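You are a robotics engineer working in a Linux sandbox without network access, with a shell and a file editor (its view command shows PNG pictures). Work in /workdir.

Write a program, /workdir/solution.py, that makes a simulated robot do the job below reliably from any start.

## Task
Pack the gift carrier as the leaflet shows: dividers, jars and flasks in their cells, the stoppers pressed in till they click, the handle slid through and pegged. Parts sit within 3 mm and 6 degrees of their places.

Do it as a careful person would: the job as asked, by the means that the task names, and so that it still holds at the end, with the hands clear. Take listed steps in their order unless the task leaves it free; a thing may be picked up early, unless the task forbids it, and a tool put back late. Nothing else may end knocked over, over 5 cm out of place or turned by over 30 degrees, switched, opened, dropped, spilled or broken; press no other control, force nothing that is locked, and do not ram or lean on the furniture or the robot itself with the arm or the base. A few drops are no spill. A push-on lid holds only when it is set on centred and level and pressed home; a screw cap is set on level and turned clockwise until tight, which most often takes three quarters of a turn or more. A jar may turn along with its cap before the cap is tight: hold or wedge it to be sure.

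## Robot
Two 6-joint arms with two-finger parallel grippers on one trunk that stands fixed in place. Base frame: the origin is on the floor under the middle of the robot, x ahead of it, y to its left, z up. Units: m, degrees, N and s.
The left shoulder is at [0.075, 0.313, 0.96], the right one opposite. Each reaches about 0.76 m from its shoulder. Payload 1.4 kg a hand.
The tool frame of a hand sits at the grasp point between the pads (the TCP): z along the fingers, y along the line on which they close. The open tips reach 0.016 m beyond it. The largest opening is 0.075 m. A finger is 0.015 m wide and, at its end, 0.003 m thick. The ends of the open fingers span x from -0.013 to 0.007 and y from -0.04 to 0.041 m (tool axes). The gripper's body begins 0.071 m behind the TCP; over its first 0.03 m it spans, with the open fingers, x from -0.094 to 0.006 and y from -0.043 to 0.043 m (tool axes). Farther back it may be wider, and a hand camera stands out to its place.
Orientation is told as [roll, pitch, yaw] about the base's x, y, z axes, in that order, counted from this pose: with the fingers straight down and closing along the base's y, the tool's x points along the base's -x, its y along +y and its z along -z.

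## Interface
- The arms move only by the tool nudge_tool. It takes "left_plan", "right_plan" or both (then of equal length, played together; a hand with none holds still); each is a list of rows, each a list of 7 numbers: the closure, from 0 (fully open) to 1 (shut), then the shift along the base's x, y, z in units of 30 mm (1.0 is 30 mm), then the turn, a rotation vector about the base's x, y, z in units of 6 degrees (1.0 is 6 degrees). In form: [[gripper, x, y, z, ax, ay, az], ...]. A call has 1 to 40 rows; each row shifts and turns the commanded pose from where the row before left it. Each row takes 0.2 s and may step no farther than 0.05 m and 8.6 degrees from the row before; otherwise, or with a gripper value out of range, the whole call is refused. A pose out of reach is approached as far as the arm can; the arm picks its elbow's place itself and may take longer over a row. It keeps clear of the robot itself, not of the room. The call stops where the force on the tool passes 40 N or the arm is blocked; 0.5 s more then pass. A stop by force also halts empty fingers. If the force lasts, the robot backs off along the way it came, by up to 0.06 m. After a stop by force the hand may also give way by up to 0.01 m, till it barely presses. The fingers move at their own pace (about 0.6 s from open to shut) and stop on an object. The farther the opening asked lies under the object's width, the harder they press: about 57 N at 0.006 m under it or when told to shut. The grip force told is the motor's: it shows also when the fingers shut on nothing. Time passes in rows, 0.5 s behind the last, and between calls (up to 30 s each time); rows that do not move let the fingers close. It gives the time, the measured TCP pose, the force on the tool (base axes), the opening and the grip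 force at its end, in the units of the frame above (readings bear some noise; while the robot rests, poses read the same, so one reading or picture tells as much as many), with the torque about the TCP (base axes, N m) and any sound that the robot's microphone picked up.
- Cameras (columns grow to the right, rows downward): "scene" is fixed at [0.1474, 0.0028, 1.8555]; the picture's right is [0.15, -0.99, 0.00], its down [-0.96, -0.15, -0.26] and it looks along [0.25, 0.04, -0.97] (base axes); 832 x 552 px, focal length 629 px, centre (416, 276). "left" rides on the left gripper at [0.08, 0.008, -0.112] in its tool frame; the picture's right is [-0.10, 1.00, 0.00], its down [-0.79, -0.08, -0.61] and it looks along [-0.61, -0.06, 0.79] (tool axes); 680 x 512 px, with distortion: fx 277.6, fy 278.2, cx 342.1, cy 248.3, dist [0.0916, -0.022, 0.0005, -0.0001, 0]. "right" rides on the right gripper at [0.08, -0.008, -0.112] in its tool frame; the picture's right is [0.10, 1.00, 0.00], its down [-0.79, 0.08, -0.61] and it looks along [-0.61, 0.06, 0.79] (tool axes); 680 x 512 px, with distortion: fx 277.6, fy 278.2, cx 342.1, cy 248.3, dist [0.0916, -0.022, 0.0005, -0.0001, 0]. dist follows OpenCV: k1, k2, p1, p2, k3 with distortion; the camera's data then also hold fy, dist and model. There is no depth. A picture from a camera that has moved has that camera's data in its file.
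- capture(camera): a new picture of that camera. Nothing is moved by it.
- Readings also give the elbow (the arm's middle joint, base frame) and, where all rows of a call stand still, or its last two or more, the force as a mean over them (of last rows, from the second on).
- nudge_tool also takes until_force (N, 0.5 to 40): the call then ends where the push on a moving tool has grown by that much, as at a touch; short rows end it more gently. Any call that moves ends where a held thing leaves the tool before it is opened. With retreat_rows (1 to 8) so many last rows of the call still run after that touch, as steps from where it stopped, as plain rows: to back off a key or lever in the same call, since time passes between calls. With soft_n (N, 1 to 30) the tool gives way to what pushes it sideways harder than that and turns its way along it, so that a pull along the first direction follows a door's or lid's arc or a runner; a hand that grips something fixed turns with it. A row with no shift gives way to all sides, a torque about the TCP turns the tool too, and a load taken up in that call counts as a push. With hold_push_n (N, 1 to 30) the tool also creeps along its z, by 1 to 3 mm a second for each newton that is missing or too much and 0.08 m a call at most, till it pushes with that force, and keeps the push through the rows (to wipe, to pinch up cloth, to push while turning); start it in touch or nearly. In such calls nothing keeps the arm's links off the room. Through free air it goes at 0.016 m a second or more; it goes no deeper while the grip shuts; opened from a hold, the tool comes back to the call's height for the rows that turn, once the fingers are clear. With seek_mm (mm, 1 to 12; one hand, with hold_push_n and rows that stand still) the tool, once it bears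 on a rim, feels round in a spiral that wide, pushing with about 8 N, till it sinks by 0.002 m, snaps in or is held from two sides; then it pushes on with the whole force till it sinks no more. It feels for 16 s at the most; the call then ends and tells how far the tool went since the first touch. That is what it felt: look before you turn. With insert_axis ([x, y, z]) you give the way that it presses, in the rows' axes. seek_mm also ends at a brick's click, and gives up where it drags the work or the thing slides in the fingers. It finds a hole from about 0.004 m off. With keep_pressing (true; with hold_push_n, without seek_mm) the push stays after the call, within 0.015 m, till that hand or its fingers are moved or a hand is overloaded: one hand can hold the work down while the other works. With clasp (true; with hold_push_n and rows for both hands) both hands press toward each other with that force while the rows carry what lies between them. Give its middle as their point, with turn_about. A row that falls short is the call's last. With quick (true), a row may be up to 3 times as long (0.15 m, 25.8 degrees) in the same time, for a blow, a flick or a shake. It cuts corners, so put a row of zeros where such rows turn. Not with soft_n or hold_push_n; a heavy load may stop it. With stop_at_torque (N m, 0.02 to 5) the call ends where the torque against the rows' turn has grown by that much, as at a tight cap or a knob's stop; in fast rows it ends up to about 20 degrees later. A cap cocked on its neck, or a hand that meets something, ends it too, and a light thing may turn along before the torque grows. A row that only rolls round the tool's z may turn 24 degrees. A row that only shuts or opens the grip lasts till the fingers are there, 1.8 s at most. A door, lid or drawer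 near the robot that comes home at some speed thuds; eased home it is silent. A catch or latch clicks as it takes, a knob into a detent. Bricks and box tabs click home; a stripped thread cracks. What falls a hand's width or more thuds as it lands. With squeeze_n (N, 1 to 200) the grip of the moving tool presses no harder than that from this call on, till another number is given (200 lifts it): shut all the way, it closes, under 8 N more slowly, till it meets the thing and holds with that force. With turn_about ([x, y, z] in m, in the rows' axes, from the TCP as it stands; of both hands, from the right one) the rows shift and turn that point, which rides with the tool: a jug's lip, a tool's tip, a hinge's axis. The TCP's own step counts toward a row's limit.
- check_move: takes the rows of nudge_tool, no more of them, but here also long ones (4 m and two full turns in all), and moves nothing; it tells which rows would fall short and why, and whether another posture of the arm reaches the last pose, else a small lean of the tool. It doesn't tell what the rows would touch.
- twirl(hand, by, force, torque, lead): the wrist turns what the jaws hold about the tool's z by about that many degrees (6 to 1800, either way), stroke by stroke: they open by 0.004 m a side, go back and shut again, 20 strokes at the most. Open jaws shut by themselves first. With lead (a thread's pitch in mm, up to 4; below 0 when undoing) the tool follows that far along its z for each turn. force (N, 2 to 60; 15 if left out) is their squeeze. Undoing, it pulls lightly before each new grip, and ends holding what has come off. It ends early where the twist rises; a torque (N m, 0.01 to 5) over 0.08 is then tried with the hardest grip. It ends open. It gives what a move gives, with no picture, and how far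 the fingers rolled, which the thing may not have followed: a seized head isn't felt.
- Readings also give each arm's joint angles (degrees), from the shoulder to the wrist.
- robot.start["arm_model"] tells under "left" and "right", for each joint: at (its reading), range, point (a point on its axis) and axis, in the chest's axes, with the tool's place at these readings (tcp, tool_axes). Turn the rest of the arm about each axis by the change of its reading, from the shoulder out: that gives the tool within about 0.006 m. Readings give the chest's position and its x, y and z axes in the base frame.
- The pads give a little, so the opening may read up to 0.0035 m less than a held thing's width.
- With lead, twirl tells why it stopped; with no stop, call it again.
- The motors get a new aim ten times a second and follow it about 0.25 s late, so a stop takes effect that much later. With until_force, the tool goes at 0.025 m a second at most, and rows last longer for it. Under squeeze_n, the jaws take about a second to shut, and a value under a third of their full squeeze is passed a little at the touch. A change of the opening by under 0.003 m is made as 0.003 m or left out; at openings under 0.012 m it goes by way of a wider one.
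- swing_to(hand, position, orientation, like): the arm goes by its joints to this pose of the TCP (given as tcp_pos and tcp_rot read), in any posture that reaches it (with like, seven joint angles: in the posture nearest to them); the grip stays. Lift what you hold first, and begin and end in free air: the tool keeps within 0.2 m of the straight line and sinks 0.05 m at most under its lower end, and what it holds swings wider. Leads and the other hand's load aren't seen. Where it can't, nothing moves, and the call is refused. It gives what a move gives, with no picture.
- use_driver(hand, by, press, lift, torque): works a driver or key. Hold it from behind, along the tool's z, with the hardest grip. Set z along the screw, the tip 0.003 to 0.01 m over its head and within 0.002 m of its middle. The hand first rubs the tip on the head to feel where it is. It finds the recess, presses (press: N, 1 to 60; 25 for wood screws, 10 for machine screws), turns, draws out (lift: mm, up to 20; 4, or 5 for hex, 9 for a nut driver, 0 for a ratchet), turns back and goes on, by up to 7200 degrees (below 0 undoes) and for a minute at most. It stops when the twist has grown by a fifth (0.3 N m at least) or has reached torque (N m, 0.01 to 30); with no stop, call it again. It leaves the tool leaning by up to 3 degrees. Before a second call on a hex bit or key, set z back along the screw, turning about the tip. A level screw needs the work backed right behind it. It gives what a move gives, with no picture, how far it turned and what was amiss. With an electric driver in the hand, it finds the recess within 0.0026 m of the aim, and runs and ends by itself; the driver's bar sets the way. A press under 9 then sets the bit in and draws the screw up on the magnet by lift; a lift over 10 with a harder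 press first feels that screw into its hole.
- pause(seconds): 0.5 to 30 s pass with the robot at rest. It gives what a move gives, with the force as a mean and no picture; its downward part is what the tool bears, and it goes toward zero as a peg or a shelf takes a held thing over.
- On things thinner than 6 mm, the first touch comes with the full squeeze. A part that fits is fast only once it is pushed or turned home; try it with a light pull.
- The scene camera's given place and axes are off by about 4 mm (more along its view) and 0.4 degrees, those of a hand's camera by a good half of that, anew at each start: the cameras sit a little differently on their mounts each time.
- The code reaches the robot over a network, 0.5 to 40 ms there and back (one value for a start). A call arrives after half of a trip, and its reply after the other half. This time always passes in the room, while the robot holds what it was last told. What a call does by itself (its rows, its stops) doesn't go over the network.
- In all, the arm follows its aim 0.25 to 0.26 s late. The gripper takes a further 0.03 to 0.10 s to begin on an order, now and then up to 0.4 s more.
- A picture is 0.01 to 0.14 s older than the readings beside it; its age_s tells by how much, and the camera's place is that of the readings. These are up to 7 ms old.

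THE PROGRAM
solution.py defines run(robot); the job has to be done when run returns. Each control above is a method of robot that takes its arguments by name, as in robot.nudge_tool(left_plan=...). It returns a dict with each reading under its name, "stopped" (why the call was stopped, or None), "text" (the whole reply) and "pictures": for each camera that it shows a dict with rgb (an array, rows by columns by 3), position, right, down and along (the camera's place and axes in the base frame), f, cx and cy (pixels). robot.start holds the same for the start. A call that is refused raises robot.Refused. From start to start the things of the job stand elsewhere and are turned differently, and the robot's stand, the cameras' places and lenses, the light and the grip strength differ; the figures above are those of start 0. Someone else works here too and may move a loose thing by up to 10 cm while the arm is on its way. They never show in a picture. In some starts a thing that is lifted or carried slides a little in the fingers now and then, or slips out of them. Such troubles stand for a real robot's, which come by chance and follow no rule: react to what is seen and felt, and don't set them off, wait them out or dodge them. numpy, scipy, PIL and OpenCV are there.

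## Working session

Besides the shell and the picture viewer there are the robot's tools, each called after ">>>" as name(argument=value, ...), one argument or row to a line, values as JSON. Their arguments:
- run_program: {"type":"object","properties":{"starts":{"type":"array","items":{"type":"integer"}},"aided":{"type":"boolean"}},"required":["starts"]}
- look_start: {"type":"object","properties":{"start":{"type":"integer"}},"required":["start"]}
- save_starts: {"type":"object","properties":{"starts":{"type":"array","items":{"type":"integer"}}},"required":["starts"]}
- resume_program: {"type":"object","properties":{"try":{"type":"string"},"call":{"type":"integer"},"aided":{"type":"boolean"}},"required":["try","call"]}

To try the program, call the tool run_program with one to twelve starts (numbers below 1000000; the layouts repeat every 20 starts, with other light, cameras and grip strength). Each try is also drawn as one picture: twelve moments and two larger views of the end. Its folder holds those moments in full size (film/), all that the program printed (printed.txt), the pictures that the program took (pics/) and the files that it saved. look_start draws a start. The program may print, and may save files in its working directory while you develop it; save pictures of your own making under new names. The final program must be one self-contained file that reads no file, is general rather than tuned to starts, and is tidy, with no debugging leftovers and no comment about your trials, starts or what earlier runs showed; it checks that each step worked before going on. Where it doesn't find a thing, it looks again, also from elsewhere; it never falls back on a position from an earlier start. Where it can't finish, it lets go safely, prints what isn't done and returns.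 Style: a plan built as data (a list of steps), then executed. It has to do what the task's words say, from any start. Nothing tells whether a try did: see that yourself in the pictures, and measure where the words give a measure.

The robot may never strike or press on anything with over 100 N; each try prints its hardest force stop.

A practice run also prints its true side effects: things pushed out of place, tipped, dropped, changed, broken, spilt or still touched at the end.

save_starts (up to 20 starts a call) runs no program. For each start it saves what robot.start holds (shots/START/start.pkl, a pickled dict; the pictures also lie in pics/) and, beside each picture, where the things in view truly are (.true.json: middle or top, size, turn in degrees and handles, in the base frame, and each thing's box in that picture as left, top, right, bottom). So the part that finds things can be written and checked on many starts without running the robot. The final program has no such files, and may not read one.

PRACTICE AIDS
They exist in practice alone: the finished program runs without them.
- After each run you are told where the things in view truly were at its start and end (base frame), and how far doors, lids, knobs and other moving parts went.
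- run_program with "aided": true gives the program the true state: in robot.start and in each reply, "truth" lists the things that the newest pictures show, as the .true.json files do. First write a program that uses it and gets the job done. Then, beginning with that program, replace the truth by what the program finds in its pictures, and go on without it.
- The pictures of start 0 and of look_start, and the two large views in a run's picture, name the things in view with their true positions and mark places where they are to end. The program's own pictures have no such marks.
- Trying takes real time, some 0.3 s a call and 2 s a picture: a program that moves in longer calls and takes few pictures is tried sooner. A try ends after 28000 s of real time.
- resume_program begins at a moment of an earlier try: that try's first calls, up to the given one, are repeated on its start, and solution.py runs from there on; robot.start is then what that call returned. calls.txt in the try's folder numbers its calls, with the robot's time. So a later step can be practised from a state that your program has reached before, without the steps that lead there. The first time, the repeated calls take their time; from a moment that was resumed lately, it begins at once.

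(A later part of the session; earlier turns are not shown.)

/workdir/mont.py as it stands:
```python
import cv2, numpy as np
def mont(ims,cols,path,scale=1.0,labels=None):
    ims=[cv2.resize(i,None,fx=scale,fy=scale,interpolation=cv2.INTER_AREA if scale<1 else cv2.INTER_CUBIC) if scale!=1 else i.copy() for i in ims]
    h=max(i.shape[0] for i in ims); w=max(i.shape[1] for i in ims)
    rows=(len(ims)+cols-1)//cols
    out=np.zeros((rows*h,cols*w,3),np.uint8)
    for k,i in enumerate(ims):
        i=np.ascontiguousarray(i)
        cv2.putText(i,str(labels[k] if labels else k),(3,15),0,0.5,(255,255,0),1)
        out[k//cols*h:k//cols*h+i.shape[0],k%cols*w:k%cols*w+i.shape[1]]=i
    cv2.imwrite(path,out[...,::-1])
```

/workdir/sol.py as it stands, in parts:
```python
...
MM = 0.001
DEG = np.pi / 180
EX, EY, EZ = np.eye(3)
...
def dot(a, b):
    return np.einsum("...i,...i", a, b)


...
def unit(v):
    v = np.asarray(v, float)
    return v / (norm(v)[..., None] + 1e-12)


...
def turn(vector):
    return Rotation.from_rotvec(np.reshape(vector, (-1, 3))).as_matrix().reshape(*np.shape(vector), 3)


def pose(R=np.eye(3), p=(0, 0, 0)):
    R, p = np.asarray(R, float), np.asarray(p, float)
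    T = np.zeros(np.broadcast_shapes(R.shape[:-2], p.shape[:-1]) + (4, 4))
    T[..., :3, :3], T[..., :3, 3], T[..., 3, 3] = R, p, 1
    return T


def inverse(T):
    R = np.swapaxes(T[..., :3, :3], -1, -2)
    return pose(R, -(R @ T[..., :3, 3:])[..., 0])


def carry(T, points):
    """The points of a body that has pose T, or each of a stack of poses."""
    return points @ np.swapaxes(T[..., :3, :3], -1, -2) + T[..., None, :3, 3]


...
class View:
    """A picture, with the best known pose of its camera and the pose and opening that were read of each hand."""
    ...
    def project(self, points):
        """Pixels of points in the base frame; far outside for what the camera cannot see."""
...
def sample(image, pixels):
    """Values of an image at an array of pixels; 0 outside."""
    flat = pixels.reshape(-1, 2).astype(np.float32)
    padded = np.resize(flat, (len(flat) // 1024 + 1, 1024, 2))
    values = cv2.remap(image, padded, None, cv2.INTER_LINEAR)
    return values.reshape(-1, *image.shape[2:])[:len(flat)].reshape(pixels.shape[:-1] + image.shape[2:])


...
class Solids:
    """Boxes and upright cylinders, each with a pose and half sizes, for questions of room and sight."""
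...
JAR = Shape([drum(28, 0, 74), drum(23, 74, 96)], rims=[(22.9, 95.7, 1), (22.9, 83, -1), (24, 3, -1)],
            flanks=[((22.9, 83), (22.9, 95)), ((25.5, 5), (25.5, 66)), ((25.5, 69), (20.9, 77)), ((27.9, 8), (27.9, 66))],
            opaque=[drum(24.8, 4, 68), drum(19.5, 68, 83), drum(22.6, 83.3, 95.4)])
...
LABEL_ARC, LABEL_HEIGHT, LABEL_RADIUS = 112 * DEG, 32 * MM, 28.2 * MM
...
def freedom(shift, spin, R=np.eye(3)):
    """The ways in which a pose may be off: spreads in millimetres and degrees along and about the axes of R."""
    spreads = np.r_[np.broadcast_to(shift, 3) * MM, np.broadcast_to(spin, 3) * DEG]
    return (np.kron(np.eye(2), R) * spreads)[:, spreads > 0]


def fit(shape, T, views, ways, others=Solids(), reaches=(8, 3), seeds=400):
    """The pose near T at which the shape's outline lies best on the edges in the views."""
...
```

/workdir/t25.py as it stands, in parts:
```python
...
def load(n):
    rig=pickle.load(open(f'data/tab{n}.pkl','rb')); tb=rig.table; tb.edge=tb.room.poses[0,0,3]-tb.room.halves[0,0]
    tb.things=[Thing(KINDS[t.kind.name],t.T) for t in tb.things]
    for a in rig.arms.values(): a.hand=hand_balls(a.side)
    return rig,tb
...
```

View /workdir/runs/065_start220/film.png

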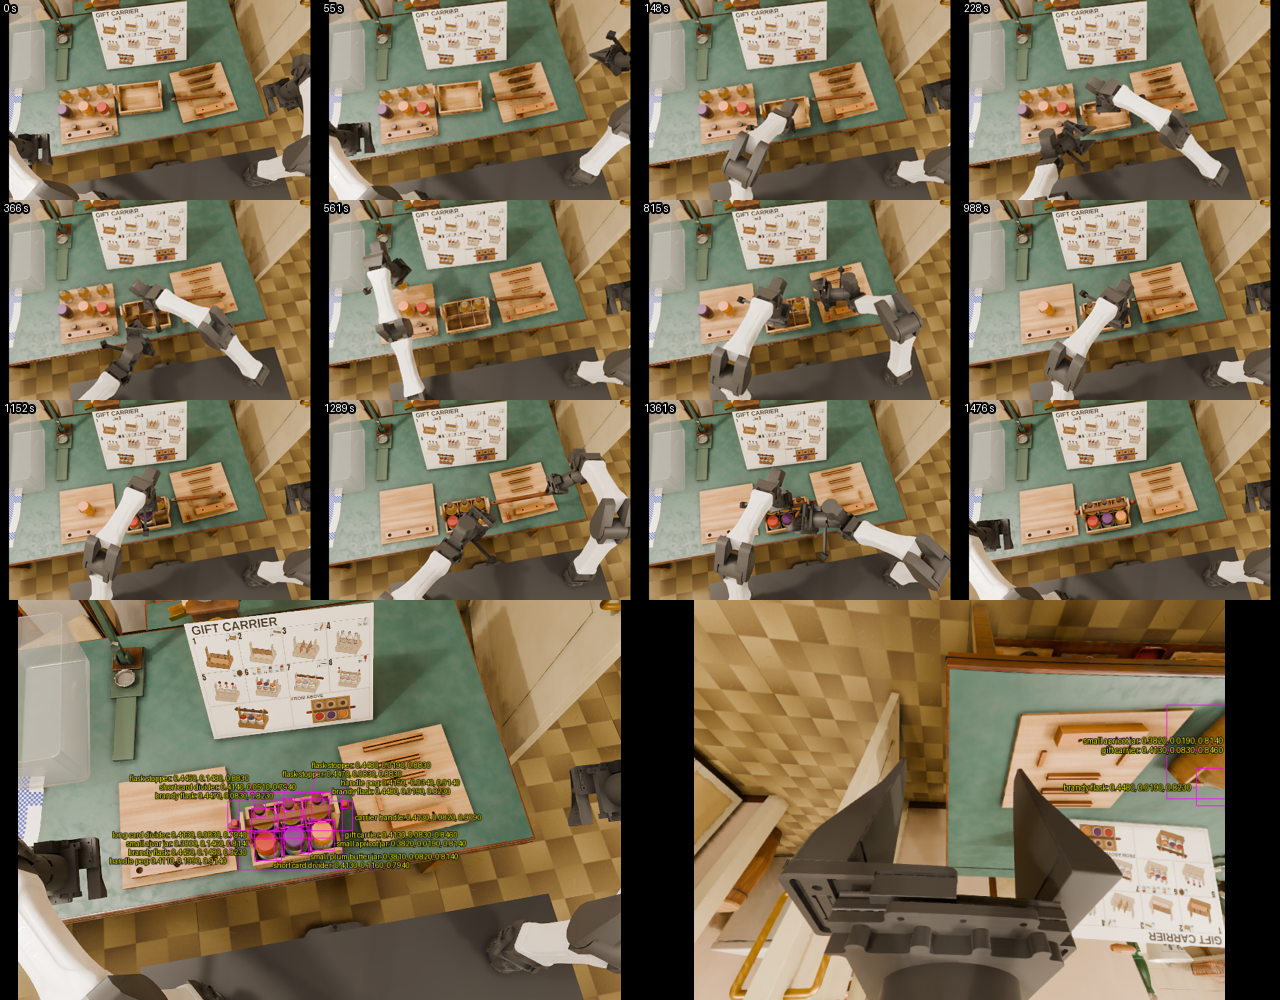

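```bash
cd /workdir && cat pv.py; cat t116.py; awk '$2>985 && $2<1160 && $4=="capture"' runs/065_start220/calls.txt | tr '\n' ';'; ls runs/065_start220/pics | grep png | awk -F_ '$1>640 && $1<800' | tr '\n' ' '
```

```text
import sys,glob,cv2
from mont import mont
run=sys.argv[1]; want=[int(a) for a in sys.argv[2].split(',')]; cols=int(sys.argv[3]) if len(sys.argv)>3 else 3; w=int(sys.argv[4]) if len(sys.argv)>4 else 560
fs=[f for f in sorted(glob.glob('runs/%s/pics/*.png'%run),key=lambda f:int(f.split('/')[-1].split('_')[0])) if not f.split('/')[-1].startswith('000')]
caps={int(l.split()[0]):f for l,f in zip([l for l in open('runs/%s/calls.txt'%run) if 'capture' in l],fs)}
ims=[cv2.resize(cv2.imread(caps[c])[...,::-1],(w,w*3//4),interpolation=cv2.INTER_AREA) for c in want]
mont(ims,cols,'v/x.jpg',labels=['%d %s'%(c,caps[c].split('_')[-1][:-4]) for c in want])
from dev import *
import harness,sys,json,sol,inspect
src=inspect.getsource(sol.read_label); old='np.minimum(sample(view.rgb, view.project(points))[..., 2] / 50 - 1, 1)'; assert old in src
alts={'50':old,'42':old.replace('50','42'),'35':old.replace('50','35'),
 'mix':'np.minimum((lambda c:c[...,2]/(18+0.2*c[...,0]))(sample(view.rgb, view.project(points)))-1,1)',
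 'mix2':'np.minimum((lambda c:c[...,2]/(10+0.27*c[...,0]))(sample(view.rgb, view.project(points)))-1,1)'}
F={}
for k,a in alts.items(): g=dict(vars(sol)); exec(src.replace(old,a),g); F[k]=g['read_label']
print(' '*34,list(F))
for f in sorted(glob.glob('runs/06[12]_start*/lab*.pkl')):
    run=f.rsplit('/',1)[0]; kind,T0,others,vs=pickle.load(open(f,'rb')); V=[]
    n=int(f.split('lab')[-1][:-4]); l=[l for l in open(run+'/dev.txt') if l.startswith('%4d    label'%n)][-1].split(); true=float(l[l.index('d')+1])-float(l[l.index('yawerr')+1])
    if len({v[0] for v in vs})>1 and T0[2,3]<.83 and kind.name=='flask': continue
    for name,rgb,T,free in vs:
        v=View(name,dict(json.load(open(run+'/pics/000_%s.json'%name)),rgb=rgb)); v.T=T; v.free=free; V.append(v)
    ck=max((int(c.split('ck')[-1][:-4]),c) for c in glob.glob(run+'/ck*.pkl') if int(c.split('ck')[-1][:-4])<n)[1]
    rig=pickle.load(open(ck,'rb'))[0]; tb=rig.table; tb.solids=lambda *a:others
    print(run[-3:],'%4d %-6s %-2s z%.0f true %6.1f'%(n,kind.name[:6],''.join(v.name[0] for v in V),T0[2,3]*1e3,true),' '.join('%6.1f'%((heading(fn(rig,Thing(kind,T0),V)[:3,0])/DEG-true+180)%360-180) for fn in F.values()))
654 988.1 s capture;655 988.2 s capture;658 999.2 s capture;666 1008.0 s capture;668 1010.6 s capture;670 1014.4 s capture;672 1016.0 s capture;686 1043.2 s capture;687 1043.3 s capture;693 1054.7 s capture;695 1057.3 s capture;697 1059.7 s capture;699 1066.8 s capture;701 1073.0 s capture;703 1076.0 s capture;705 1078.1 s capture;707 1084.1 s capture;709 1087.9 s capture;711 1091.3 s capture;712 1091.4 s capture;715 1103.5 s capture;716 1103.5 s capture;722 1115.6 s capture;724 1118.2 s capture;726 1120.6 s capture;728 1127.8 s capture;730 1133.8 s capture;732 1136.6 s capture;734 1138.8 s capture;736 1144.8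 s capture;738 1148.8 s capture;740 1152.0 s capture;741 1152.0 s capture;744 1159.9 s capture;641_left.png 642_right.png 649_left.png 657_left.png 660_left.png 662_left.png 664_left.png 678_left.png 679_right.png 685_right.png 688_right.png 690_right.png 692_right.png 694_right.png 696_right.png 698_right.png 700_right.png 702_right.png 704_right.png 705_scene.png 708_left.png 716_left.png 718_left.png 720_left.png 722_left.png 737_left.png 738_right.png 744_right.png 746_right.png 748_right.png 750_right.png 752_right.png 754_right.png 756_right.png 758_right.png 760_right.png 762_right.png 763_scene.png 766_left.png 767_right.png 773_right.png 775_right.png 777_right.png 779_right.png 781_right.png 783_right.png 785_right.png 787_right.png 789_right.png 792_right.png 793_scene.png 796_left.png 797_right.png 
```

```bash
cd /workdir && awk '$2>1160 && $2<1260 && $4=="capture"' runs/065_start220/calls.txt | tr '\n' ';'; python pv.py 065_start220 672,686,687,715,716,744 3 600
```

```text
758 1172.0 s capture;759 1172.1 s capture;767 1180.8 s capture;768 1180.9 s capture;771 1189.8 s capture;773 1191.4 s capture;786 1214.3 s capture;787 1214.4 s capture;800 1226.3 s capture;801 1226.3 s capture;809 1235.0 s capture;810 1235.1 s capture;813 1245.8 s capture;816 1255.5 s capture;
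```

View /workdir/v/x.jpg

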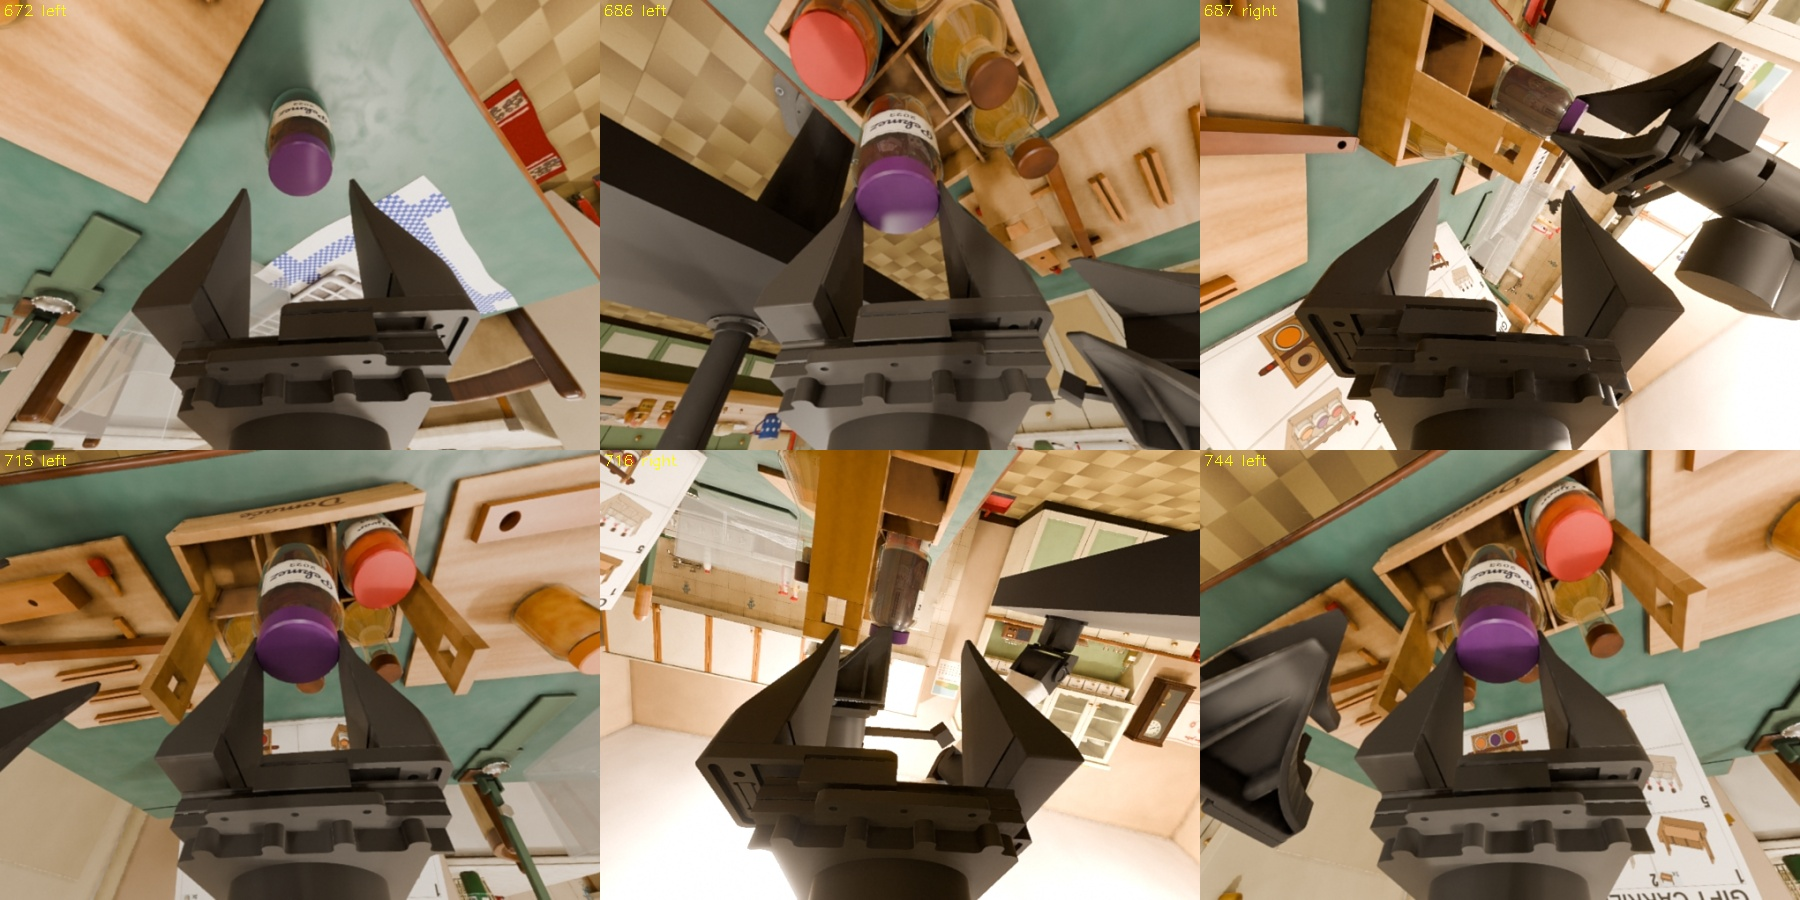

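```bash
cd /workdir && grep -n "LABEL" src/*.py | head; cat dev.py; sed -n 1,80p src/c_view.py; grep -n "def fit" -A32 src/f_fit.py; grep -n "def jar\|def vessel\|label" src/e_parts.py; cat runs/065_start220/pics/678_left.json
```

```text
src/e_parts.py:54:LABEL_ARC, LABEL_HEIGHT, LABEL_RADIUS = 112 * DEG, 32 * MM, 28.2 * MM
src/l_sight.py:44:    spots = LABEL_RADIUS * normals + (thing.kind.label + LABEL_HEIGHT * np.linspace(0.1, 0.9, 10))[:, None, None] * EZ
src/l_sight.py:53:    merit = ((nearness > np.cos(LABEL_ARC / 2)) + 0.02 * nearness) @ (total / count) * (angles[1] - angles[0])
import pickle,time
from sol import *
from mont import mont
np.set_printoptions(precision=2,suppress=True,linewidth=200)
def rpy(r,p,y): return Rotation.from_euler('xyz',[r,p,y],degrees=True).as_matrix()@DOWN
U=np.array([1000]*3+[1/DEG]*3)
def loadlog(path):
    D=pickle.load(open(path,'rb')); chains={h:Chain(D['start'],h) for h in SIDES}; V=[]
    for l in D['log']:
        h=l['cam']
        if h=='scene': v=View(h,l['pic'])
        else:
            v=View(h,l['pic'],None,l['read'][h+'_opening'])
            v.read=pose(v.T[:3,:3]@chains[h].given_mount[:3,:3].T,l['read'][h+'_tcp_pos'])
        v.tag=l['tag']; v.all=l['read']; V.append(v)
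    return D,chains,V
def ortho(v,T,xr,yr,s=8,grid=10,gamma=0.8):
    """picture of the plane z=0 of frame T; x to the right, y up (mm)"""
    xs=np.arange(xr[0],xr[1],1/s)+.5/s; ys=np.arange(yr[1],yr[0],-1/s)-.5/s
    P=np.stack([*np.meshgrid(xs,ys),np.zeros((len(ys),len(xs)))],-1)*MM
    uv=v.project(P@T[:3,:3].T+T[:3,3]).astype(np.float32)
    im=cv2.remap(v.rgb,uv,None,cv2.INTER_CUBIC); im=(255*(im/255.)**gamma).astype(np.uint8)
    o=im.copy()
    for x in np.arange(np.ceil(xr[0]/grid)*grid,xr[1],grid):
        u=int((x-xr[0])*s); cv2.line(o,(u,0),(u,len(ys)),(0,255,255),1); cv2.putText(im,'%d'%x,(u+1,len(ys)-3),0,.35,(255,255,255),1)
    for y in np.arange(np.ceil(yr[0]/grid)*grid,yr[1],grid):
        u=int((yr[1]-y)*s); cv2.line(o,(0,u),(len(xs),u),(0,255,255),1); cv2.putText(im,'%d'%y,(1,u-1),0,.35,(255,255,255),1)
    return cv2.addWeighted(im,.75,o,.25,0)
def plane(T,o,x,y): return T@pose(np.stack([x,y,np.cross(x,y)],1),np.array(o)*MM)
def tpose(t):
    c=np.array(t['centre']); c[2]=t['foot_top_z'][0]; return pose(turn(EZ*t['yaw']*DEG),c)
def overlay(v,items,s=3,pad=15,others=Solids(),crop=True,flip=True,gamma=.8,box_=None):
    P=[]
    for sh,T in items:
        p,t,seen=sh.outline(carry(inverse(T),v.T[None,:3,3])[0]); p=carry(T,p[seen]); p=p[in_sight(v,p,others+sh.opaque.at(T))]; P.append(v.project(p))
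    A=np.concatenate(P)
    lo,hi=(np.maximum(A.min(0)-pad,0).astype(int),np.minimum(A.max(0)+pad,v.size).astype(int)) if len(A) and crop else (np.array([0,0]),v.size)
    if box_ is not None: s=min(box_/(hi-lo).max(),8)
    im=cv2.resize(v.rgb[lo[1]:hi[1],lo[0]:hi[0]],None,fx=s,fy=s,interpolation=cv2.INTER_CUBIC); im=(255*(im/255.)**gamma).astype(np.uint8)
    for k,p in enumerate(P):
        for u in ((p-lo+.5)*s-.5): cv2.circle(im,tuple((u*16).astype(int)),14,[(0,255,255),(255,255,255),(0,255,0),(255,0,255),(80,120,255)][k%5],-1,cv2.LINE_AA,4)
    return im[::-1,::-1] if flip and v.name!='scene' else im
def fitdims(make,d0,insts,V,free=None,iters=(5,3,2,2,2),vs=(.5,.12),verbose=True,others=None,centres=None):
    """joint fit of dimensions, instance poses (list of [T,ways]) and small view corrections; make(d)-> shape or list of shapes per instance"""
    d=dict(d0); keys=free or list(d); insts=[[T,w] for T,w in insts]; VT=[v.T.copy() for v in V]
    ofs=np.cumsum([len(keys)]+[w.shape[1] for _,w in insts]); n=ofs[-1]+6*len(V); tot=np.zeros(n)
    if centres is not None: tot[ofs[-1]:]=np.concatenate([step_to(c,v.T)/np.repeat([vs[0]*MM,vs[1]*DEG],3) for c,v in zip(centres,V)])
    mk=lambda d:(lambda s:s if isinstance(s,list) else [s]*len(insts))(make(d))
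    for reach in iters:
        S=mk(d); SS=[]
        for k in keys:
            e=dict(d); e[k]+=1e-4; SS.append(mk(e))
        Js=[];Wh=[];St=[]
        for vi,v in enumerate(V):
            for ii,(T,w) in enumerate(insts):
                eye=carry(inverse(T),v.T[None,:3,3])[0]; p,t,seen=S[ii].outline(eye); P=carry(T,p); t=t@T[:3,:3].T
                oth=sum([S[j].opaque.at(insts[j][0]) for j in range(len(insts))],others or Solids())
                seen&=in_sight(v,P,oth)&(abs(np.sum(unit(P-v.T[:3,3])*t,-1))<.97)
                if seen.sum()<5: continue
                P=P[seen]; px=v.project(P); nr=unit(v.project(P+1e-4*t[seen])-px)[:,::-1]*[-1,1]
                B=np.stack([np.sum((v.project(P+1e-5*a)-px)*nr,-1) for a in np.eye(3)],1)/1e-5
                J=np.zeros((len(P),n))
                for k,s2 in enumerate(SS):
                    p2=s2[ii].outline(eye)[0]
                    if len(p2)==len(p): J[:,k]=np.sum((carry(T,p2)[seen]-P)*B,1)/1e-4*2
                J[:,ofs[ii]:ofs[ii+1]]=np.c_[B,np.cross(P-T[:3,3],B)]@w
                J[:,ofs[-1]+6*vi:ofs[-1]+6*vi+6]=-np.c_[B*vs[0]*MM,np.cross(P-v.T[:3,3],B)*vs[1]*DEG]
                a,b=edge_peaks(v,px,nr,reach); Js.append(J.astype(np.float32));Wh.append(a);St.append(b)
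        J=np.concatenate(Js);Wh=np.concatenate(Wh);St=np.concatenate(St); x=np.zeros(n)
        for blur in np.linspace(reach/2,max(.7,reach/4),5):
            miss=Wh-(J@x)[:,None]; w=St*np.exp(-.5*(miss/blur)**2); pull=(w**2*miss).sum(1)/((w**2).sum(1)+1e-12); Wt=J.T*(w.max(1)*.5/blur**2)
            H=Wt@J+np.eye(n); x+=np.linalg.solve(H,Wt@pull-tot-x)
        tot+=x
        for k,key in enumerate(keys): d[key]+=2*x[k]
        for ii in range(len(insts)): insts[ii][0]=stepped(insts[ii][0],insts[ii][1]@x[ofs[ii]:ofs[ii+1]])
        for vi,v in enumerate(V): v.T=stepped(v.T,x[ofs[-1]+6*vi:][:6]*np.repeat([vs[0]*MM,vs[1]*DEG],3))
    sd=np.sqrt(np.diag(np.linalg.inv(H)))
    if verbose: print('score %.2f n %d'%(w.max(1).mean(),len(w)),' '.join('%s=%.2f(%.2f)'%(k,d[k],2*sd[i]) for i,k in enumerate(keys)))
    return d,[i[0] for i in insts]
def bestviews(V,P,n,k=2,oth=Solids(),span=None):
    sc=[]
    for v in V:
        if v.name=='scene': sc.append(0);continue
        d=v.T[:3,3]-P; pts=P[None] if span is None else span
        sc.append(in_sight(v,pts,oth).all()*max(unit(d)@n,0)/norm(d))
    return np.argsort(sc)[::-1][:k]
def orthos(V,P,xr,yr,k=2,s=8,grid=10,oth=Solids()):
    c=carry(P,np.array([[np.mean(xr),np.mean(yr),0],[xr[0]*.8+xr[1]*.2,np.mean(yr),0],[xr[0]*.2+xr[1]*.8,np.mean(yr),0]])*MM)
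    out=[]
    for i in bestviews(V,c[0],P[:3,2],k,oth,c):
        im=ortho(V[i],P,xr,yr,s=s,grid=grid); cv2.putText(im,'v%d'%i,(40,15),0,.5,(255,255,255),1); out.append(im)
    return out
def truth(n):
    import json
    out={}
    for c in('left','right','scene'):
        for t in json.load(open(f'/workdir/shots/{n}/pics/000_{c}.true.json'))['things']: out[(t['name'],tuple(t['centre']))]=t
    return list(out.values())
import glob
class Still:
    def __init__(s,start): s.start=start
def unpack(views):
    for v in views: v.rgb=cv2.imdecode(v.rgb,1); v.cache={}
    return views
def pack(views):
    out=[]
    for v in views:
        v=copy.copy(v); v.rgb=cv2.imencode('.png',v.rgb)[1]; v.free=None; v.cache={}; out.append(v)
    return out
def survey(n):
    D=pickle.load(open(sorted(glob.glob(f'/workdir/runs/00[789]_start{n}/survey.pkl'))[-1],'rb')); rig=Rig(Still(D['start'])); V=unpack(D['views'])
    for v in V: rig.mask(v)
    return rig,V
def calibrated(n,name='cal'):
    rig,V,extra=pickle.load(open(f'/workdir/data/{name}{n}.pkl','rb')); unpack(V)
    for v in V: rig.mask(v)
    return rig,V,extra
SH={'gift':CARRIER,'long':LONG_DIVIDER,'short':SHORT_DIVIDER,'carrier handle':HANDLE,'jar':JAR,'brandy':FLASK,'stopper':STOPPER,'peg':PEG}
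HT={'gift':172,'long':56,'short':56,'carrier handle':18,'jar':96,'brandy':115,'stopper':27,'peg':40}
def kname(t):
    n=t['name']
    return {'gift carrier':'carrier','long card divider':'long divider','short card divider':'short divider','carrier handle':'handle','brandy flask':'flask','flask stopper':'stopper','handle peg':'peg'}.get(n,n.replace('small ',''))
# ---------------------------------------------------------------- pictures

class View:
    """A picture, with the best known pose of its camera and the pose and opening that were read of each hand."""

    def __init__(self, name, picture, hands=None):
        self.name, self.hands = name, hands
        self.rgb = np.ascontiguousarray(picture["rgb"])
        self.focal = np.array([picture["f"], picture.get("fy", picture["f"])])
        self.centre = np.array([picture["cx"], picture["cy"]])
        self.dist = np.array(picture.get("dist", np.zeros(5)), float)
        axes = squared_up(np.stack([picture["right"], picture["down"], picture["along"]], 1))
        self.T = pose(axes, picture["position"])
        self.size = np.array(self.rgb.shape[1::-1])
        self.cache = {}
        self.cover([])

    def project(self, points):
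        """Pixels of points in the base frame; far outside for what the camera cannot see."""
        x, y, depth = (points @ axis - self.T[:3, 3] @ axis for axis in self.T[:3, :3].T)
        x, y = x / np.maximum(depth, 1e-6), y / np.maximum(depth, 1e-6)
        r2 = np.minimum(x * x + y * y, 3.0)
        k1, k2, p1, p2, k3 = self.dist
        gain = 1 + r2 * (k1 + r2 * (k2 + r2 * k3))
        u = x * gain + 2 * p1 * x * y + p2 * (r2 + 2 * x * x)
        v = y * gain + 2 * p2 * x * y + p1 * (r2 + 2 * y * y)
        return np.stack([u * self.focal[0] + self.centre[0], v * self.focal[1] + self.centre[1]], -1).clip(-2e4, 2e4)

    def cover(self, pieces):
        """Marks what convex pieces of the robot, given as sets of points, take up in the picture."""
        self.pieces, covered = pieces, np.zeros(self.rgb.shape[:2], np.uint8)
        covered[[0, -1]] = covered[:, [0, -1]] = 1
        for points in pieces:
            points = points[(points - self.T[:3, 3]) @ self.T[:3, 2] > 0.01]
            if len(points):
                cv2.fillConvexPoly(covered, cv2.convexHull(np.round(self.project(points)).astype(np.int32)), 1)
        self.free = 1 - cv2.dilate(covered, np.ones((7, 7)))

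    def normalised(self, pixels):
        K = np.array([[self.focal[0], 0, self.centre[0]], [0, self.focal[1], self.centre[1]], [0, 0, 1]])
        return cv2.undistortPointsIter(np.float64(pixels)[:, None], K, self.dist, None, None, (3, 30, 1e-8))[:, 0]

    def rays(self, normalised):
        return unit(np.c_[normalised, np.ones(len(normalised))] @ self.T[:3, :3].T)


def sample(image, pixels):
    """Values of an image at an array of pixels; 0 outside."""
    flat = pixels.reshape(-1, 2).astype(np.float32)
    padded = np.resize(flat, (len(flat) // 1024 + 1, 1024, 2))
    values = cv2.remap(image, padded, None, cv2.INTER_LINEAR)
    return values.reshape(-1, *image.shape[2:])[:len(flat)].reshape(pixels.shape[:-1] + image.shape[2:])


62:def fit(shape, T, views, ways, others=Solids(), reaches=(8, 3), seeds=400):
63-    """The pose near T at which the shape's outline lies best on the edges in the views."""
64-    start, total = T, np.zeros(ways.shape[1])
65-    draw = np.random.default_rng(0)
66-    for round_, reach in enumerate(reaches):
67-        terms = [outline_terms(shape, T, view, others, reach) for view in views]
68-        count = sum(motion.shape[1] for motion, _, _ in terms)
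69-        if count < 8:
70-            return Match(start)
71-        motion, where, strength = (np.hstack(part) for part in zip(*terms))
72-        motion, where, strength = ways.T @ motion, where[:, None], strength[:, None]
73-        share = min(1, 200 / count)
74-
75-        def agreement(changes, blur):
76-            miss = where - changes @ motion
77-            return miss, strength * np.exp(-0.5 * (miss / blur) ** 2)
78-
79-        changes = np.zeros((1, len(total)))
80-        if reach > 3:
81-            grid = np.arange(-2 * reach, 2 * reach + 1) / 2
82-            table = (strength * np.exp(-0.5 * ((where - grid[:, None]) / 1.3) ** 2)).max(axis=0)
83-            table[[0, -1]] = table.mean()
84-            drawn = draw.normal(size=(seeds, len(total))) * draw.uniform(0.2, 1.3, (seeds, 1)) / (1 + 2 * round_)
85-            cells = np.clip(2 * (drawn @ motion + reach) + 0.5, 0, len(grid) - 1).astype(int)
86-            changes = np.r_[changes, drawn[np.argsort(-table[cells, np.arange(count)].sum(axis=1))[:5]]]
87-        for blur in (2.0, 1.5, 1.2, 1.0, 1.0) if reach > 3 else (1.2, 1.0, 0.8, 0.8, 0.8):
88-            miss, weights = agreement(changes, blur)
89-            pull = np.sum(weights ** 2 * miss, axis=0) / (np.sum(weights ** 2, axis=0) + 1e-12)
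90-            weighted = motion * (share / blur ** 2 * weights.max(axis=0))[:, None]
91-            H = weighted @ motion.T + np.eye(len(total))
92-            changes = changes + np.linalg.solve(H, weighted @ pull[..., None] - (total + changes)[..., None])[..., 0]
93-        scores = agreement(changes, 1.0)[1].max(axis=0).mean(axis=-1)
94-        best = np.argmax(share * count * scores - 0.5 * dot(total + changes, total + changes))
3:# A vessel's label is on its -y side.
90:    A match of its outline is beyond doubt from the score `sure` on. What is filled has a label, from the height `label` up.
93:    def __init__(self, name, shape, tint, rests, holds, mark=None, sure=0.58, label=None, top=None):
94:        self.name, self.shape, self.tint, self.rests, self.filled = name, shape, tint, rests, label is not None
95:        self.mark, self.sure, self.label, self.top = mark or shape.solids, sure, label, top
134:def vessel_kind(name, shape, tint, mark, holds, label, lying=90, top=None):
135:    """A vessel can be held from any side of its label, which begins `label` millimetres up."""
137:    return Kind(name, shape, tint, [resting(), resting(28, lying)], holds, mark, 0.48, label * MM, top)
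140:def jar_kind(name, tint, mark=drum(23, 83, 96), top=None):
{"position": [0.4211, 0.1413, 1.053], "right": [0.775, -0.6285, 0.0654], "down": [-0.5265, -0.5851, 0.6168], "along": [-0.3494, -0.5125, -0.7844], "f": 277.6, "cx": 342.1, "cy": 248.3, "fy": 278.2, "dist": [0.0916, -0.022, 0.0005, -0.0001, 0], "model": "radial", "age_s": 0.023}
```

```bash
cd /workdir && grep -n "lab" harness.py; ls runs/*/lab*.pkl | cut -d/ -f2 | uniq -c; cat src/e_parts.py | sed -n 1,200p
```

```text
14:LOG=[]; OUT=None; S=dict(tag='',n=0,ims=[],lab=[])
30:    if S['ims']: mont(S['ims'],6,'ov_%s.jpg'%S['tag'],labels=S['lab'])
31:    S['ims']=[]; S['lab']=[]
42:                try: S['ims'].append(overlay(v,[(thing.shape,m.T)],others=rig.table.screens(thing),pad=25,box_=260)); S['lab'].append('%d %s %.2f'%(S['r'].n,v.name[0],m.score))
47:    rl=sol.read_label
48:    def read_label(rig,thing,views,*a,**k):
51:        say('   label',thing.kind.name,''.join(v.name[0] for v in views)[:4],'z %.0f d %.1f'%(thing.T[2,3]*1000,d),yaw_miss(rig,thing))
52:        if abs(d)>4 and len(views)<4: pickle.dump((thing.kind,T0,rig.table.solids(thing)+rig.table.fittings,[(v.name,v.rgb,v.T,v.free) for v in views]),open('lab%d.pkl'%S['r'].n,'wb'))
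54:    sol.read_label=read_label
     13 061_start142
      8 061_start150
      6 061_start152
      9 061_start177
      5 062_start182
      4 062_start186
      1 062_start195
      3 062_start197
# ---------------------------------------------------------------- the things of the job
# Each has its origin in the middle of its underside as it stands in the carrier, and x along its length.
# A vessel's label is on its -y side.

def carrier_shape():
    solids = [box((-104, 104), (-71.5, 71.5), (0, 5))]
    edges = [prism(oblong((-96.3, 96.3), (-63.7, 63.7)), 2, (5, 5), hollow=True, sides=False)[4:]]
    for s in (1, -1):
        end, side = (s * 104.2, s * 96.3), (s * 71.5, s * 63.7)
        solids += [box((-104, 104), side, (0, 49.2)), box(end, (-71.5, 71.5), (0, 49.2)), box(end, (-20, 20), (0, 140.3)),
                   box(end, (-20, 20), (159.7, 172)), box(end, (7.8, 20), (140, 160)), box(end, (-20, -7.8), (140, 160))]
        edges += [prism(oblong((-104.2, 104.2), (0, 49.2)), 1, side),
                  prism(mirrored([(63.7, 0), (63.7, 49.2), (20, 49.2), (20, 172.1)]), 0, end),
                  prism(oblong((-7.8, 7.8), (140.3, 159.7)), 0, end, hollow=True)]
    return Shape(solids, edges, spacing=5)


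def divider_shape(half_outline):
    length = max(x for x, _ in half_outline)
    return Shape([box((-length, length), (-1.5, 1.5), (0, 56))], [prism(mirrored(half_outline), 1, (-1.5, 1.5))], spacing=4)


def handle_shape():
    edges = [block((-128, 128), (-7, 7), (0, 18)), hole(3.6, -116, 0, 18), hole(3.6, 116, 0, 18)]
    for s in (1, -1):
        edges.append(prism(oblong((-4, 4), (3, 15)), 0, (s * 134, s * 134), sides=False)[(4 if s > 0 else 0):][:4])
        edges.append([[(s * 128, y * 7, 9 + z * 9), (s * 134, y * 4, 9 + z * 6), (s, 2 * y, 0), (s, 0, 2 * z)]
                      for y in (1, -1) for z in (1, -1)])
    return Shape([box((-128, 128), (-7, 7), (0, 18)), box((-134, 134), (-4, 4), (3, 15))], edges, spacing=4)


def board_shape(width, depth, fittings, holes):
    blocks = [((-width / 2, width / 2), (-depth / 2, depth / 2), (-10, -0.5))] + fittings
    return Shape([box(*b) for b in blocks], [block(*b) for b in blocks] + [hole(*h) for h in holes], spacing=8)


CARRIER = carrier_shape()
CELLS = box((-104, 104), (-71.5, 71.5), (0, 64))
LONG_DIVIDER = divider_shape([(90.5, 0), (95.5, 5), (95.5, 56), (36.5, 56), (34.4, 51), (34.4, 28),
                              (30.6, 28), (30.6, 51), (28.5, 56)])
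SHORT_DIVIDER = divider_shape([(1.9, 28), (1.9, 5), (4, 0), (58, 0), (63, 5), (63, 53.5), (60.5, 56)])
HANDLE = handle_shape()
JAR = Shape([drum(28, 0, 74), drum(23, 74, 96)], rims=[(22.9, 95.7, 1), (22.9, 83, -1), (24, 3, -1)],
            flanks=[((22.9, 83), (22.9, 95)), ((25.5, 5), (25.5, 66)), ((25.5, 69), (20.9, 77)), ((27.9, 8), (27.9, 66))],
            opaque=[drum(24.8, 4, 68), drum(19.5, 68, 83), drum(22.6, 83.3, 95.4)])
FLASK, STOPPERED_FLASK = (
    Shape([drum(28, 0, 58), drum(23, 58, 68), drum(17.5, 68, 78), drum(12.3, 78, 115)],
          rims=[(12.9, 75.6, 1), (24, 2, -1), *rims],
          flanks=[((24.6, 5), (24.6, 52)), ((23.5, 55), (13, 75)), ((27.9, 8), (27.9, 54)), ((26.2, 58), (14.1, 79)),
                  ((11.8, 84), (12.5, 112)), *flanks],
          opaque=[drum(24, 3, 53), drum(18, 53, 64), drum(12, 64, 75), *opaque])
    for rims, flanks, opaque in (([(12, 115, 1)], [((8.1, 101), (8.1, 113))], []),
                                 ([(12.3, 130.1, 1), (12.2, 117, -1)] * 3, [((12.3, 117.5), (12.3, 130))] * 3, [drum(12.3, 117, 130.2)])))
LABEL_ARC, LABEL_HEIGHT, LABEL_RADIUS = 112 * DEG, 32 * MM, 28.2 * MM
STOPPER = Shape([drum(12.3, 13, 27), drum(7.3, 0, 13)], rims=[(12.3, 26.2, 1), (12.2, 13.1, -1), (6.7, 0.3, -1)],
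                flanks=[((12.3, 13.5), (12.3, 26)), ((7.3, 2), (7.3, 13))], spacing=2,
                opaque=[drum(12.3, 13, 26.3), drum(7, 0, 13)])
PEG = Shape([drum(6.9, 24, 40), drum(3, 0, 24)], rims=[(6.8, 39.6, 1), (6.5, 24.2, -1), (1.8, 0.3, -1)],
            flanks=[((6.9, 25), (6.9, 39)), ((3.05, 5), (3.05, 24)), ((2, 0.5), (3.05, 4.5))], spacing=1.5,
            opaque=[drum(6.9, 24, 40), drum(3, 4, 24)])
GLASS_BOARD = board_shape(270, 270, [((-110, 110), (-115, -85), (0, 13.7))], [(8.1, x, -100, 13.7) for x in (-88, 0, 88)])
CARD_BOARD = board_shape(
    280, 270,
    [((-x, x), (y + s * 2.2, y + s * 7.8), (0, 11.7)) for x, y in ((80, 110), (55, 60), (55, 12)) for s in (1, -1)]
    + [((x - 5, x + 5), (-60, -20), (0, 8)) for x in (-80, 80)] + [((-70, 70), (-115, -85), (0, 26))],
    [(3.6, x, -100, 26) for x in (-35, 35)])


def resting(height=0.0, tilt=0.0, roll=0.0):
    """The pose of a thing at rest, seen from the ground under it; in millimetres and degrees."""
    return pose(turn(EY * tilt * DEG) @ turn(EX * roll * DEG), EZ * height * MM)


def grips(width, places, leans, depths=(0,), cost=0.0):
    """Ways to hold a thing: the tool's pose in the thing's frame, the width between the pads and a cost.

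    The pads close along the thing's y on one of the `places`, which lies `depths` millimetres beyond the tool's
    origin, and the fingers lean by one of the `leans` from pointing down. Later depths cost more.
    """
    return [(pose(turn(EY * lean * DEG) @ DOWN, np.array(place) * MM) @ pose(p=np.array([-0.5, 0, -depth]) * MM),
             width * MM, cost + 0.3 * rank)
            for place in places for lean in leans for rank, depth in enumerate(depths)]


class Kind:
    """A sort of thing, with its poses at rest and the ways to hold it.

    `mark` is the part of it that has the colour `tint`: a hue in degrees, then a lightness and perhaps a saturation in
    relation to the boards, each followed by its spread. The tint of its `top` may help to spot it.
    A match of its outline is beyond doubt from the score `sure` on. What is filled has a label, from the height `label` up.
    """

    def __init__(self, name, shape, tint, rests, holds, mark=None, sure=0.58, label=None, top=None):
        self.name, self.shape, self.tint, self.rests, self.filled = name, shape, tint, rests, label is not None
        self.mark, self.sure, self.label, self.top = mark or shape.solids, sure, label, top
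        self.patch = Solids(self.mark.poses, 0.7 * self.mark.halves, self.mark.round).skins(6 * MM)[0]
        self.round = bool(shape.solids.round.all())
        self.skin = np.concatenate(shape.solids.skins(9 * MM))
        self.middle = (self.skin.min(axis=0) + self.skin.max(axis=0)) / 2
        self.radius = norm(self.skin - self.middle).max()
        self.centre, self.probes = self.mark.poses[0, :3, 3], self.skin[::len(self.skin) // 14]
        self.core = self.middle + 0.7 * (self.skin - self.middle)
        spins = SPINS[:1] if self.filled else SPINS if self.round else SPINS[::len(SPINS) // 2]
        if shape is HANDLE:
            spins = np.r_[spins, spins @ turn(np.pi * EX)]
        self.twins = pose(spins, self.middle - spins @ self.middle if shape is HANDLE else np.zeros(3))
        self.stopovers = rests[:2 if self.filled else 1] + [resting(12.3, 90), resting(20.8, 110)] * (shape is STOPPER)
        self.grips, self.widths, self.costs = (np.array(column) for column in zip(*holds))

    def tint_at(self, T):
        """Card looks lighter once it has fallen over."""
        return FLAT_CARD if self.tint is CARD and abs(T[2, 2]) < 0.7 else self.tint

    def put_at(self, rest, place, yaw):
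        """The pose in one of the rests with the mark over a place on the ground."""
        return pose(turn(yaw * EZ), place) @ moved(rest, -carry(rest, self.centre[None])[0] * [1, 1, 0])


def end_to_end(length, offsets=(0,), depths=(10, 12.5), leans=(0,)):
    """Ways to hold a low thing by its top and its underside, at some offsets along its x."""
    across = pose(turn(EX * 90 * DEG), EZ * length / 2 * MM)
    return [(across @ grip, *rest) for lean in leans
            for grip, *rest in grips(length, along(offsets, 0, 0), [lean], np.add(depths, abs(lean) / 10), cost=1)]


def up(*heights):
    return [(0, 0, height) for height in heights]


def along(places, y, z):
    return [(s * x, y, z) for x in places for s in ((1, -1) if x else (1,))]


def vessel_kind(name, shape, tint, mark, holds, label, lying=90, top=None):
    """A vessel can be held from any side of its label, which begins `label` millimetres up."""
    holds = [(pose(spin) @ grip, *rest) for spin in SPINS for grip, *rest in holds]
    return Kind(name, shape, tint, [resting(), resting(28, lying)], holds, mark, 0.48, label * MM, top)


def jar_kind(name, tint, mark=drum(23, 83, 96), top=None):
    """A jar is told by its lid, unless that looks much like the boards."""
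    holds = grips(46, up(90), range(-84, 85, 7), (3, 5, 7)) + grips(56, up(40, 52), range(-133, 134, 14), cost=1)
    return vessel_kind(name, JAR, tint, mark, holds, 35.3, top=top)


SPINS = turn(np.arange(0, 360, 12)[:, None] * EZ * DEG)
GREEN, WOOD, ANY_TINT = (140, 25, 0.75, 0.6), (70, 9, 0.9, 0.5), (0, np.inf)
CARD, FLAT_CARD = (65.5, 3.5, 0.75, 0.15), (67, 2.2, 1.02, 0.15)
KINDS = {kind.name: kind for kind in [
    Kind("carrier", CARRIER, WOOD, [resting()], grips(7.8, along((0, 65), -67.6, 46), range(-20, 21, 10)),
         box((-104, 104), (-71.5, 71.5), (0, 20))),
    Kind("long divider", LONG_DIVIDER, CARD, [resting(), resting(1.5, roll=90)],
         grips(3, along((0, 12, 50), 0, 47), range(-42, 43, 7), (3, 7)) + end_to_end(56, (15, 48), (15.5,), range(-36, 37, 12))),
    Kind("short divider", SHORT_DIVIDER, CARD, [resting(), resting(1.5, roll=90)],
         grips(3, along((18, 28, 38), 0, 47), range(-42, 43, 7), (3, 7)) + end_to_end(56, (15, 42), (15.5,), range(-36, 37, 12))),
    Kind("handle", HANDLE, (58, 3.5, 0.75, 0.2), [resting(), resting(8), resting(7, roll=90), resting(15, roll=90)],
         grips(14, along((118,), 0, 9), range(-56, 57, 7), (5, 8)) + grips(14, along((0, 40), 0, 9), range(-45, 46, 15), (8,))),
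    jar_kind("ajvar jar", (42, 6, 0.8, 0.3)),
    jar_kind("plum butter jar", (-22, 20, 0.7, 0.4)),
    vessel_kind("flask", FLASK, (76, 10, 0.73, 0.1), drum(25, 10, 60),
                grips(24, up(100), range(-84, 85, 7), (0, 6)) + grips(56, up(36, 48), range(-133, 134, 14), cost=1), 17.5, 91),
    jar_kind("apricot jar", (66, 5, 0.84, 0.17, 1.9, 0.4), drum(25, 4, 72), top=(59.5, 4, 1.13, 0.11)),
    Kind("peg", PEG, (45, 6, 0.73, 0.25), [resting(6.9, 90), resting(), resting(40, 180)],
         grips(13.8, up(32.5), range(-175, 176, 7), (9, 11, 13)) + end_to_end(40)
         + grips(6, up(9, 14), (-105, -90, -75, -60, 60, 75, 90, 105), (11, 13), cost=1), drum(6.9, 24, 40)),
    Kind("stopper", STOPPER, (57, 6, 0.58, 0.22), [resting(), resting(6.5, 67), resting(27, 180), resting(12.3, 90)],
         grips(24.6, up(20.5), range(-175, 176, 7), (9, 11.5)) + end_to_end(27), drum(12.3, 13, 27), 0.55)]}
CONTENTS = {"short divider": 2, "flask": 3, "peg": 2, "stopper": 3}
BERTHS = {"long divider": [(1, 0, 110, 0)], "short divider": [(1, 0, 60, 0), (1, 0, 12, 0)],
          "stopper": [(0, x, -100, 0.5) for x in (-88, 0, 88)], "peg": [(1, x, -100, 2) for x in (-35, 35)]}


class Thing:
    """A thing on the table. Once packed, it has the `step` that it fulfils and the `host` that it rides on."""

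    def __init__(self, kind, T):
        self.kind, self.shape, self.T = kind, kind.shape, T
        self.step = self.host = None
        self.clicked, self.settled, self.refits, self.shunned = False, True, 0, 0
        self.handicap, self.drift = np.zeros((2, len(kind.grips))), np.zeros(3)

    @property
    def solids(self):
        return self.kind.shape.solids.at(self.T)

    @property
    def opaque(self):
        return self.kind.shape.opaque.at(self.T)

    @property
    def middle(self):
        return carry(self.T, self.kind.middle[None])[0]

    def twin_near(self, T):
        """Of the poses in which the thing looks the same as now, the one nearest to T."""
        if self.kind.round and not self.kind.filled:
            return self.T @ pose(turn(EZ * heading(self.T[:3, :3].T @ T[:3, 0])))
        return min(self.T @ self.kind.twins, key=lambda twin: norm(step_to(twin, T)[3:]))
```

```bash
cd /workdir && cat > t117.py <<'EOF'
from dev import *
import json,sys
run='runs/065_start220'
fs=[f for f in sorted(glob.glob(run+'/pics/*.png'),key=lambda f:int(f.split('/')[-1].split('_')[0])) if not f.split('/')[-1].startswith('000')]
caps={int(l.split()[0]):f for l,f in zip([l for l in open(run+'/calls.txt') if 'capture' in l],fs)}
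def view(c):
    f=caps[c]; return View(f.split('_')[-1][:-4],dict(json.load(open(f[:-3]+'json')),rgb=cv2.imread(f)[...,::-1]))
ims=[];lab=[];OUT={}
for c,z in ((686,.845),(687,.845),(715,.845),(716,.845),(744,.845),(745,.845),(758,.79),(759,.79),(767,.766),(768,.766),(771,.766),(773,.766)):
    if c not in caps: continue
    v=view(c); best=None
    rng=np.random.default_rng(0)
    for k in range(25):
        T=pose(turn(-89*DEG*EZ),np.array([.381,.083,z])+rng.normal(size=3)*.007)
        m=fit(JAR,T,[v],freedom(5,2),Solids(),(12,6,3,2))
        if best is None or m.score*m.count**.3>best.score*best.count**.3: best=m
    T=best.T; OUT[c]=(v,T)
    a=np.arange(-180,180,1)*DEG; n=turn(a[:,None]*EZ)@-EY; h=np.arange(80,0,-.5)*MM
    P=carry(T,(LABEL_RADIUS*n+h[:,None,None]*EZ).reshape(-1,3)).reshape(len(h),len(a),3)
    im=sample(v.rgb,v.project(P)); s=carry(inverse(T),v.T[None,:3,3])[0]; ok=dot(unit((s-LABEL_RADIUS*n)*[1,1,0]),n)>.55
    im[:,~ok]//=4
    print(c,v.name,'%.2f'%best.score,T[:3,3]*1e3,'az',a[ok][[0,-1]]/DEG)
    print('  band B',im[(h>.039)&(h<.064)][:,ok,2].mean(0)[::6].astype(int)); print('  band R',im[(h>.039)&(h<.064)][:,ok,0].mean(0)[::6].astype(int)); print('  low  B',im[(h>.02)&(h<.031)][:,ok,2].mean(0)[::6].astype(int))
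    ims.append(cv2.resize(im,(600,266))); lab.append('%d %s'%(c,v.name))
mont(ims,3,'v/x.jpg',labels=lab)
EOF
OMP_NUM_THREADS=1 timeout 200 python t117.py
```

```text
686 left 0.71 [382.24  72.12 849.  ] az [-171.  -90.]
  band B [110 143 146 141 128 131 149 160 156 173 165 164 167 177]
  band R [156 185 182 176 156 159 177 187 182 200 193 192 195 207]
  low  B [54 45 38 34 40 24 37 28 30  6  3  2  4 23]
687 right 0.70 [378.44  74.59 853.52] az [ 34. 137.]
  band B [39 33 36 41 40 46 52 45 44 39 36 42 40 38 46 47 50 54]
  band R [ 91  82  82  90  89  90  98  96  95  90  87  97  92  85  93  96 101 105]
  low  B [27 28 27 26 28 33 29 32 30 30 33 35 31 36 34 37 53 95]
715 left 0.70 [380.19  66.42 845.71] az [-48.  34.]
  band B [140 157 148 143 126 126 141 146 141 159 152 153 152 160]
  band R [172 189 178 174 152 153 172 177 171 189 181 182 182 194]
  low  B [80 47 50 41 42 37 32 35 27 30 39 41 44 58]
716 right 0.67 [371.41  82.88 840.6 ] az [ 35. 138.]
  band B [196 103  47  50  53  53  60  53  37  32  34  44  45  44  53  52  48  53]
  band R [236 147  93  99 103 104 113 105  85  79  86 100  98  92  99 101 100 109]
  low  B [36 37 38 40 34 36 50 43 42 41 33 39 41 41 46 48 49 73]
744 left 0.70 [381.05  70.33 849.62] az [-66.  16.]
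  band B [135 133 148 149 153 140 145 137 137 141 143 158 155 172]
  band R [184 178 192 189 191 170 180 173 175 178 177 191 188 205]
  low  B [30  6  7 34 51 47 49 48 46 46 48 48 50 64]
745 right 0.59 [379.06  82.89 847.18] az [  8. 109.]
  band B [207 219 210  49  55  58  59  61  66  56  48  44  42  48  51  51  65]
  band R [239 252 242 100 109 114 116 117 124 115 104 100  98 108 109 107 123]
  low  B [33 36 35 36 36 39 38 44 38 42 40 37 34 43 44 47 61]
758 left 0.72 [383.2   64.52 789.73] az [-68.  13.]
  band B [ 58  96 115 118 106 107 126 131 123 138 133 141 144 155]
  band R [105 145 155 155 136 139 160 167 159 176 169 174 178 189]
  low  B [49 45 42 38 36 33 32 31 29 29 30 33 38 45]
759 right 0.48 [375.36  83.09 790.92] az [  8. 109.]
  band B [216 212 106  38  42  46  43  46  52  48  47  44  37  44  46  45  51]
  band R [252 247 147  86  97 104  98  95  99 106 105 102  90 100 100  97 107]
  low  B [32 28 30 28 45 74 45 36 34 34 33 33 32 31 31 30 30]
767 left 0.64 [380.18  67.22 771.34] az [-72.  14.]
  band B [50 48 54 59 59 48 56 70 81 77 84 82 80 93 99]
  band R [ 70  77  95 105 103  86  94 107 118 114 126 128 129 143 147]
  low  B [ 46  15  17  27  28  34  65 111 136 138 139 141 139 138 140]
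768 right 0.52 [374.14  88.67 769.09] az [  7. 109.]
  band B [162 171 157  31  34  62  53  45  49  44  41  40  40  39  37  36  38  38]
  band R [210 219 202  70  78 129 135 131 134 134 136 136 136 135 134 133 133 133]
  low  B [105 110 119 131 142 161 178 171 130  85  41  23  25  24  24  23  24  24]
771 left 0.00 [381.88  82.08 770.48] az [-145.  -41.]
  band B [0 0 0 0 0 0 0 0 0 0 0 0 0 0 0 0 0 0]
  band R [0 0 0 0 0 0 0 0 0 0 0 0 0 0 0 0 0 0]
  low  B [0 0 0 0 0 0 0 0 0 0 0 0 0 0 0 0 0 0]
773 left 0.00 [381.88  82.08 770.48] az [-145.  -43.]
  band B [0 0 0 0 0 0 0 0 0 0 0 0 0 0 0 0 0 0]
  band R [0 0 0 0 0 0 0 0 0 0 0 0 0 0 0 0 0 0]
  low  B [0 0 0 0 0 0 0 0 0 0 0 0 0 0 0 0 0 0]
```

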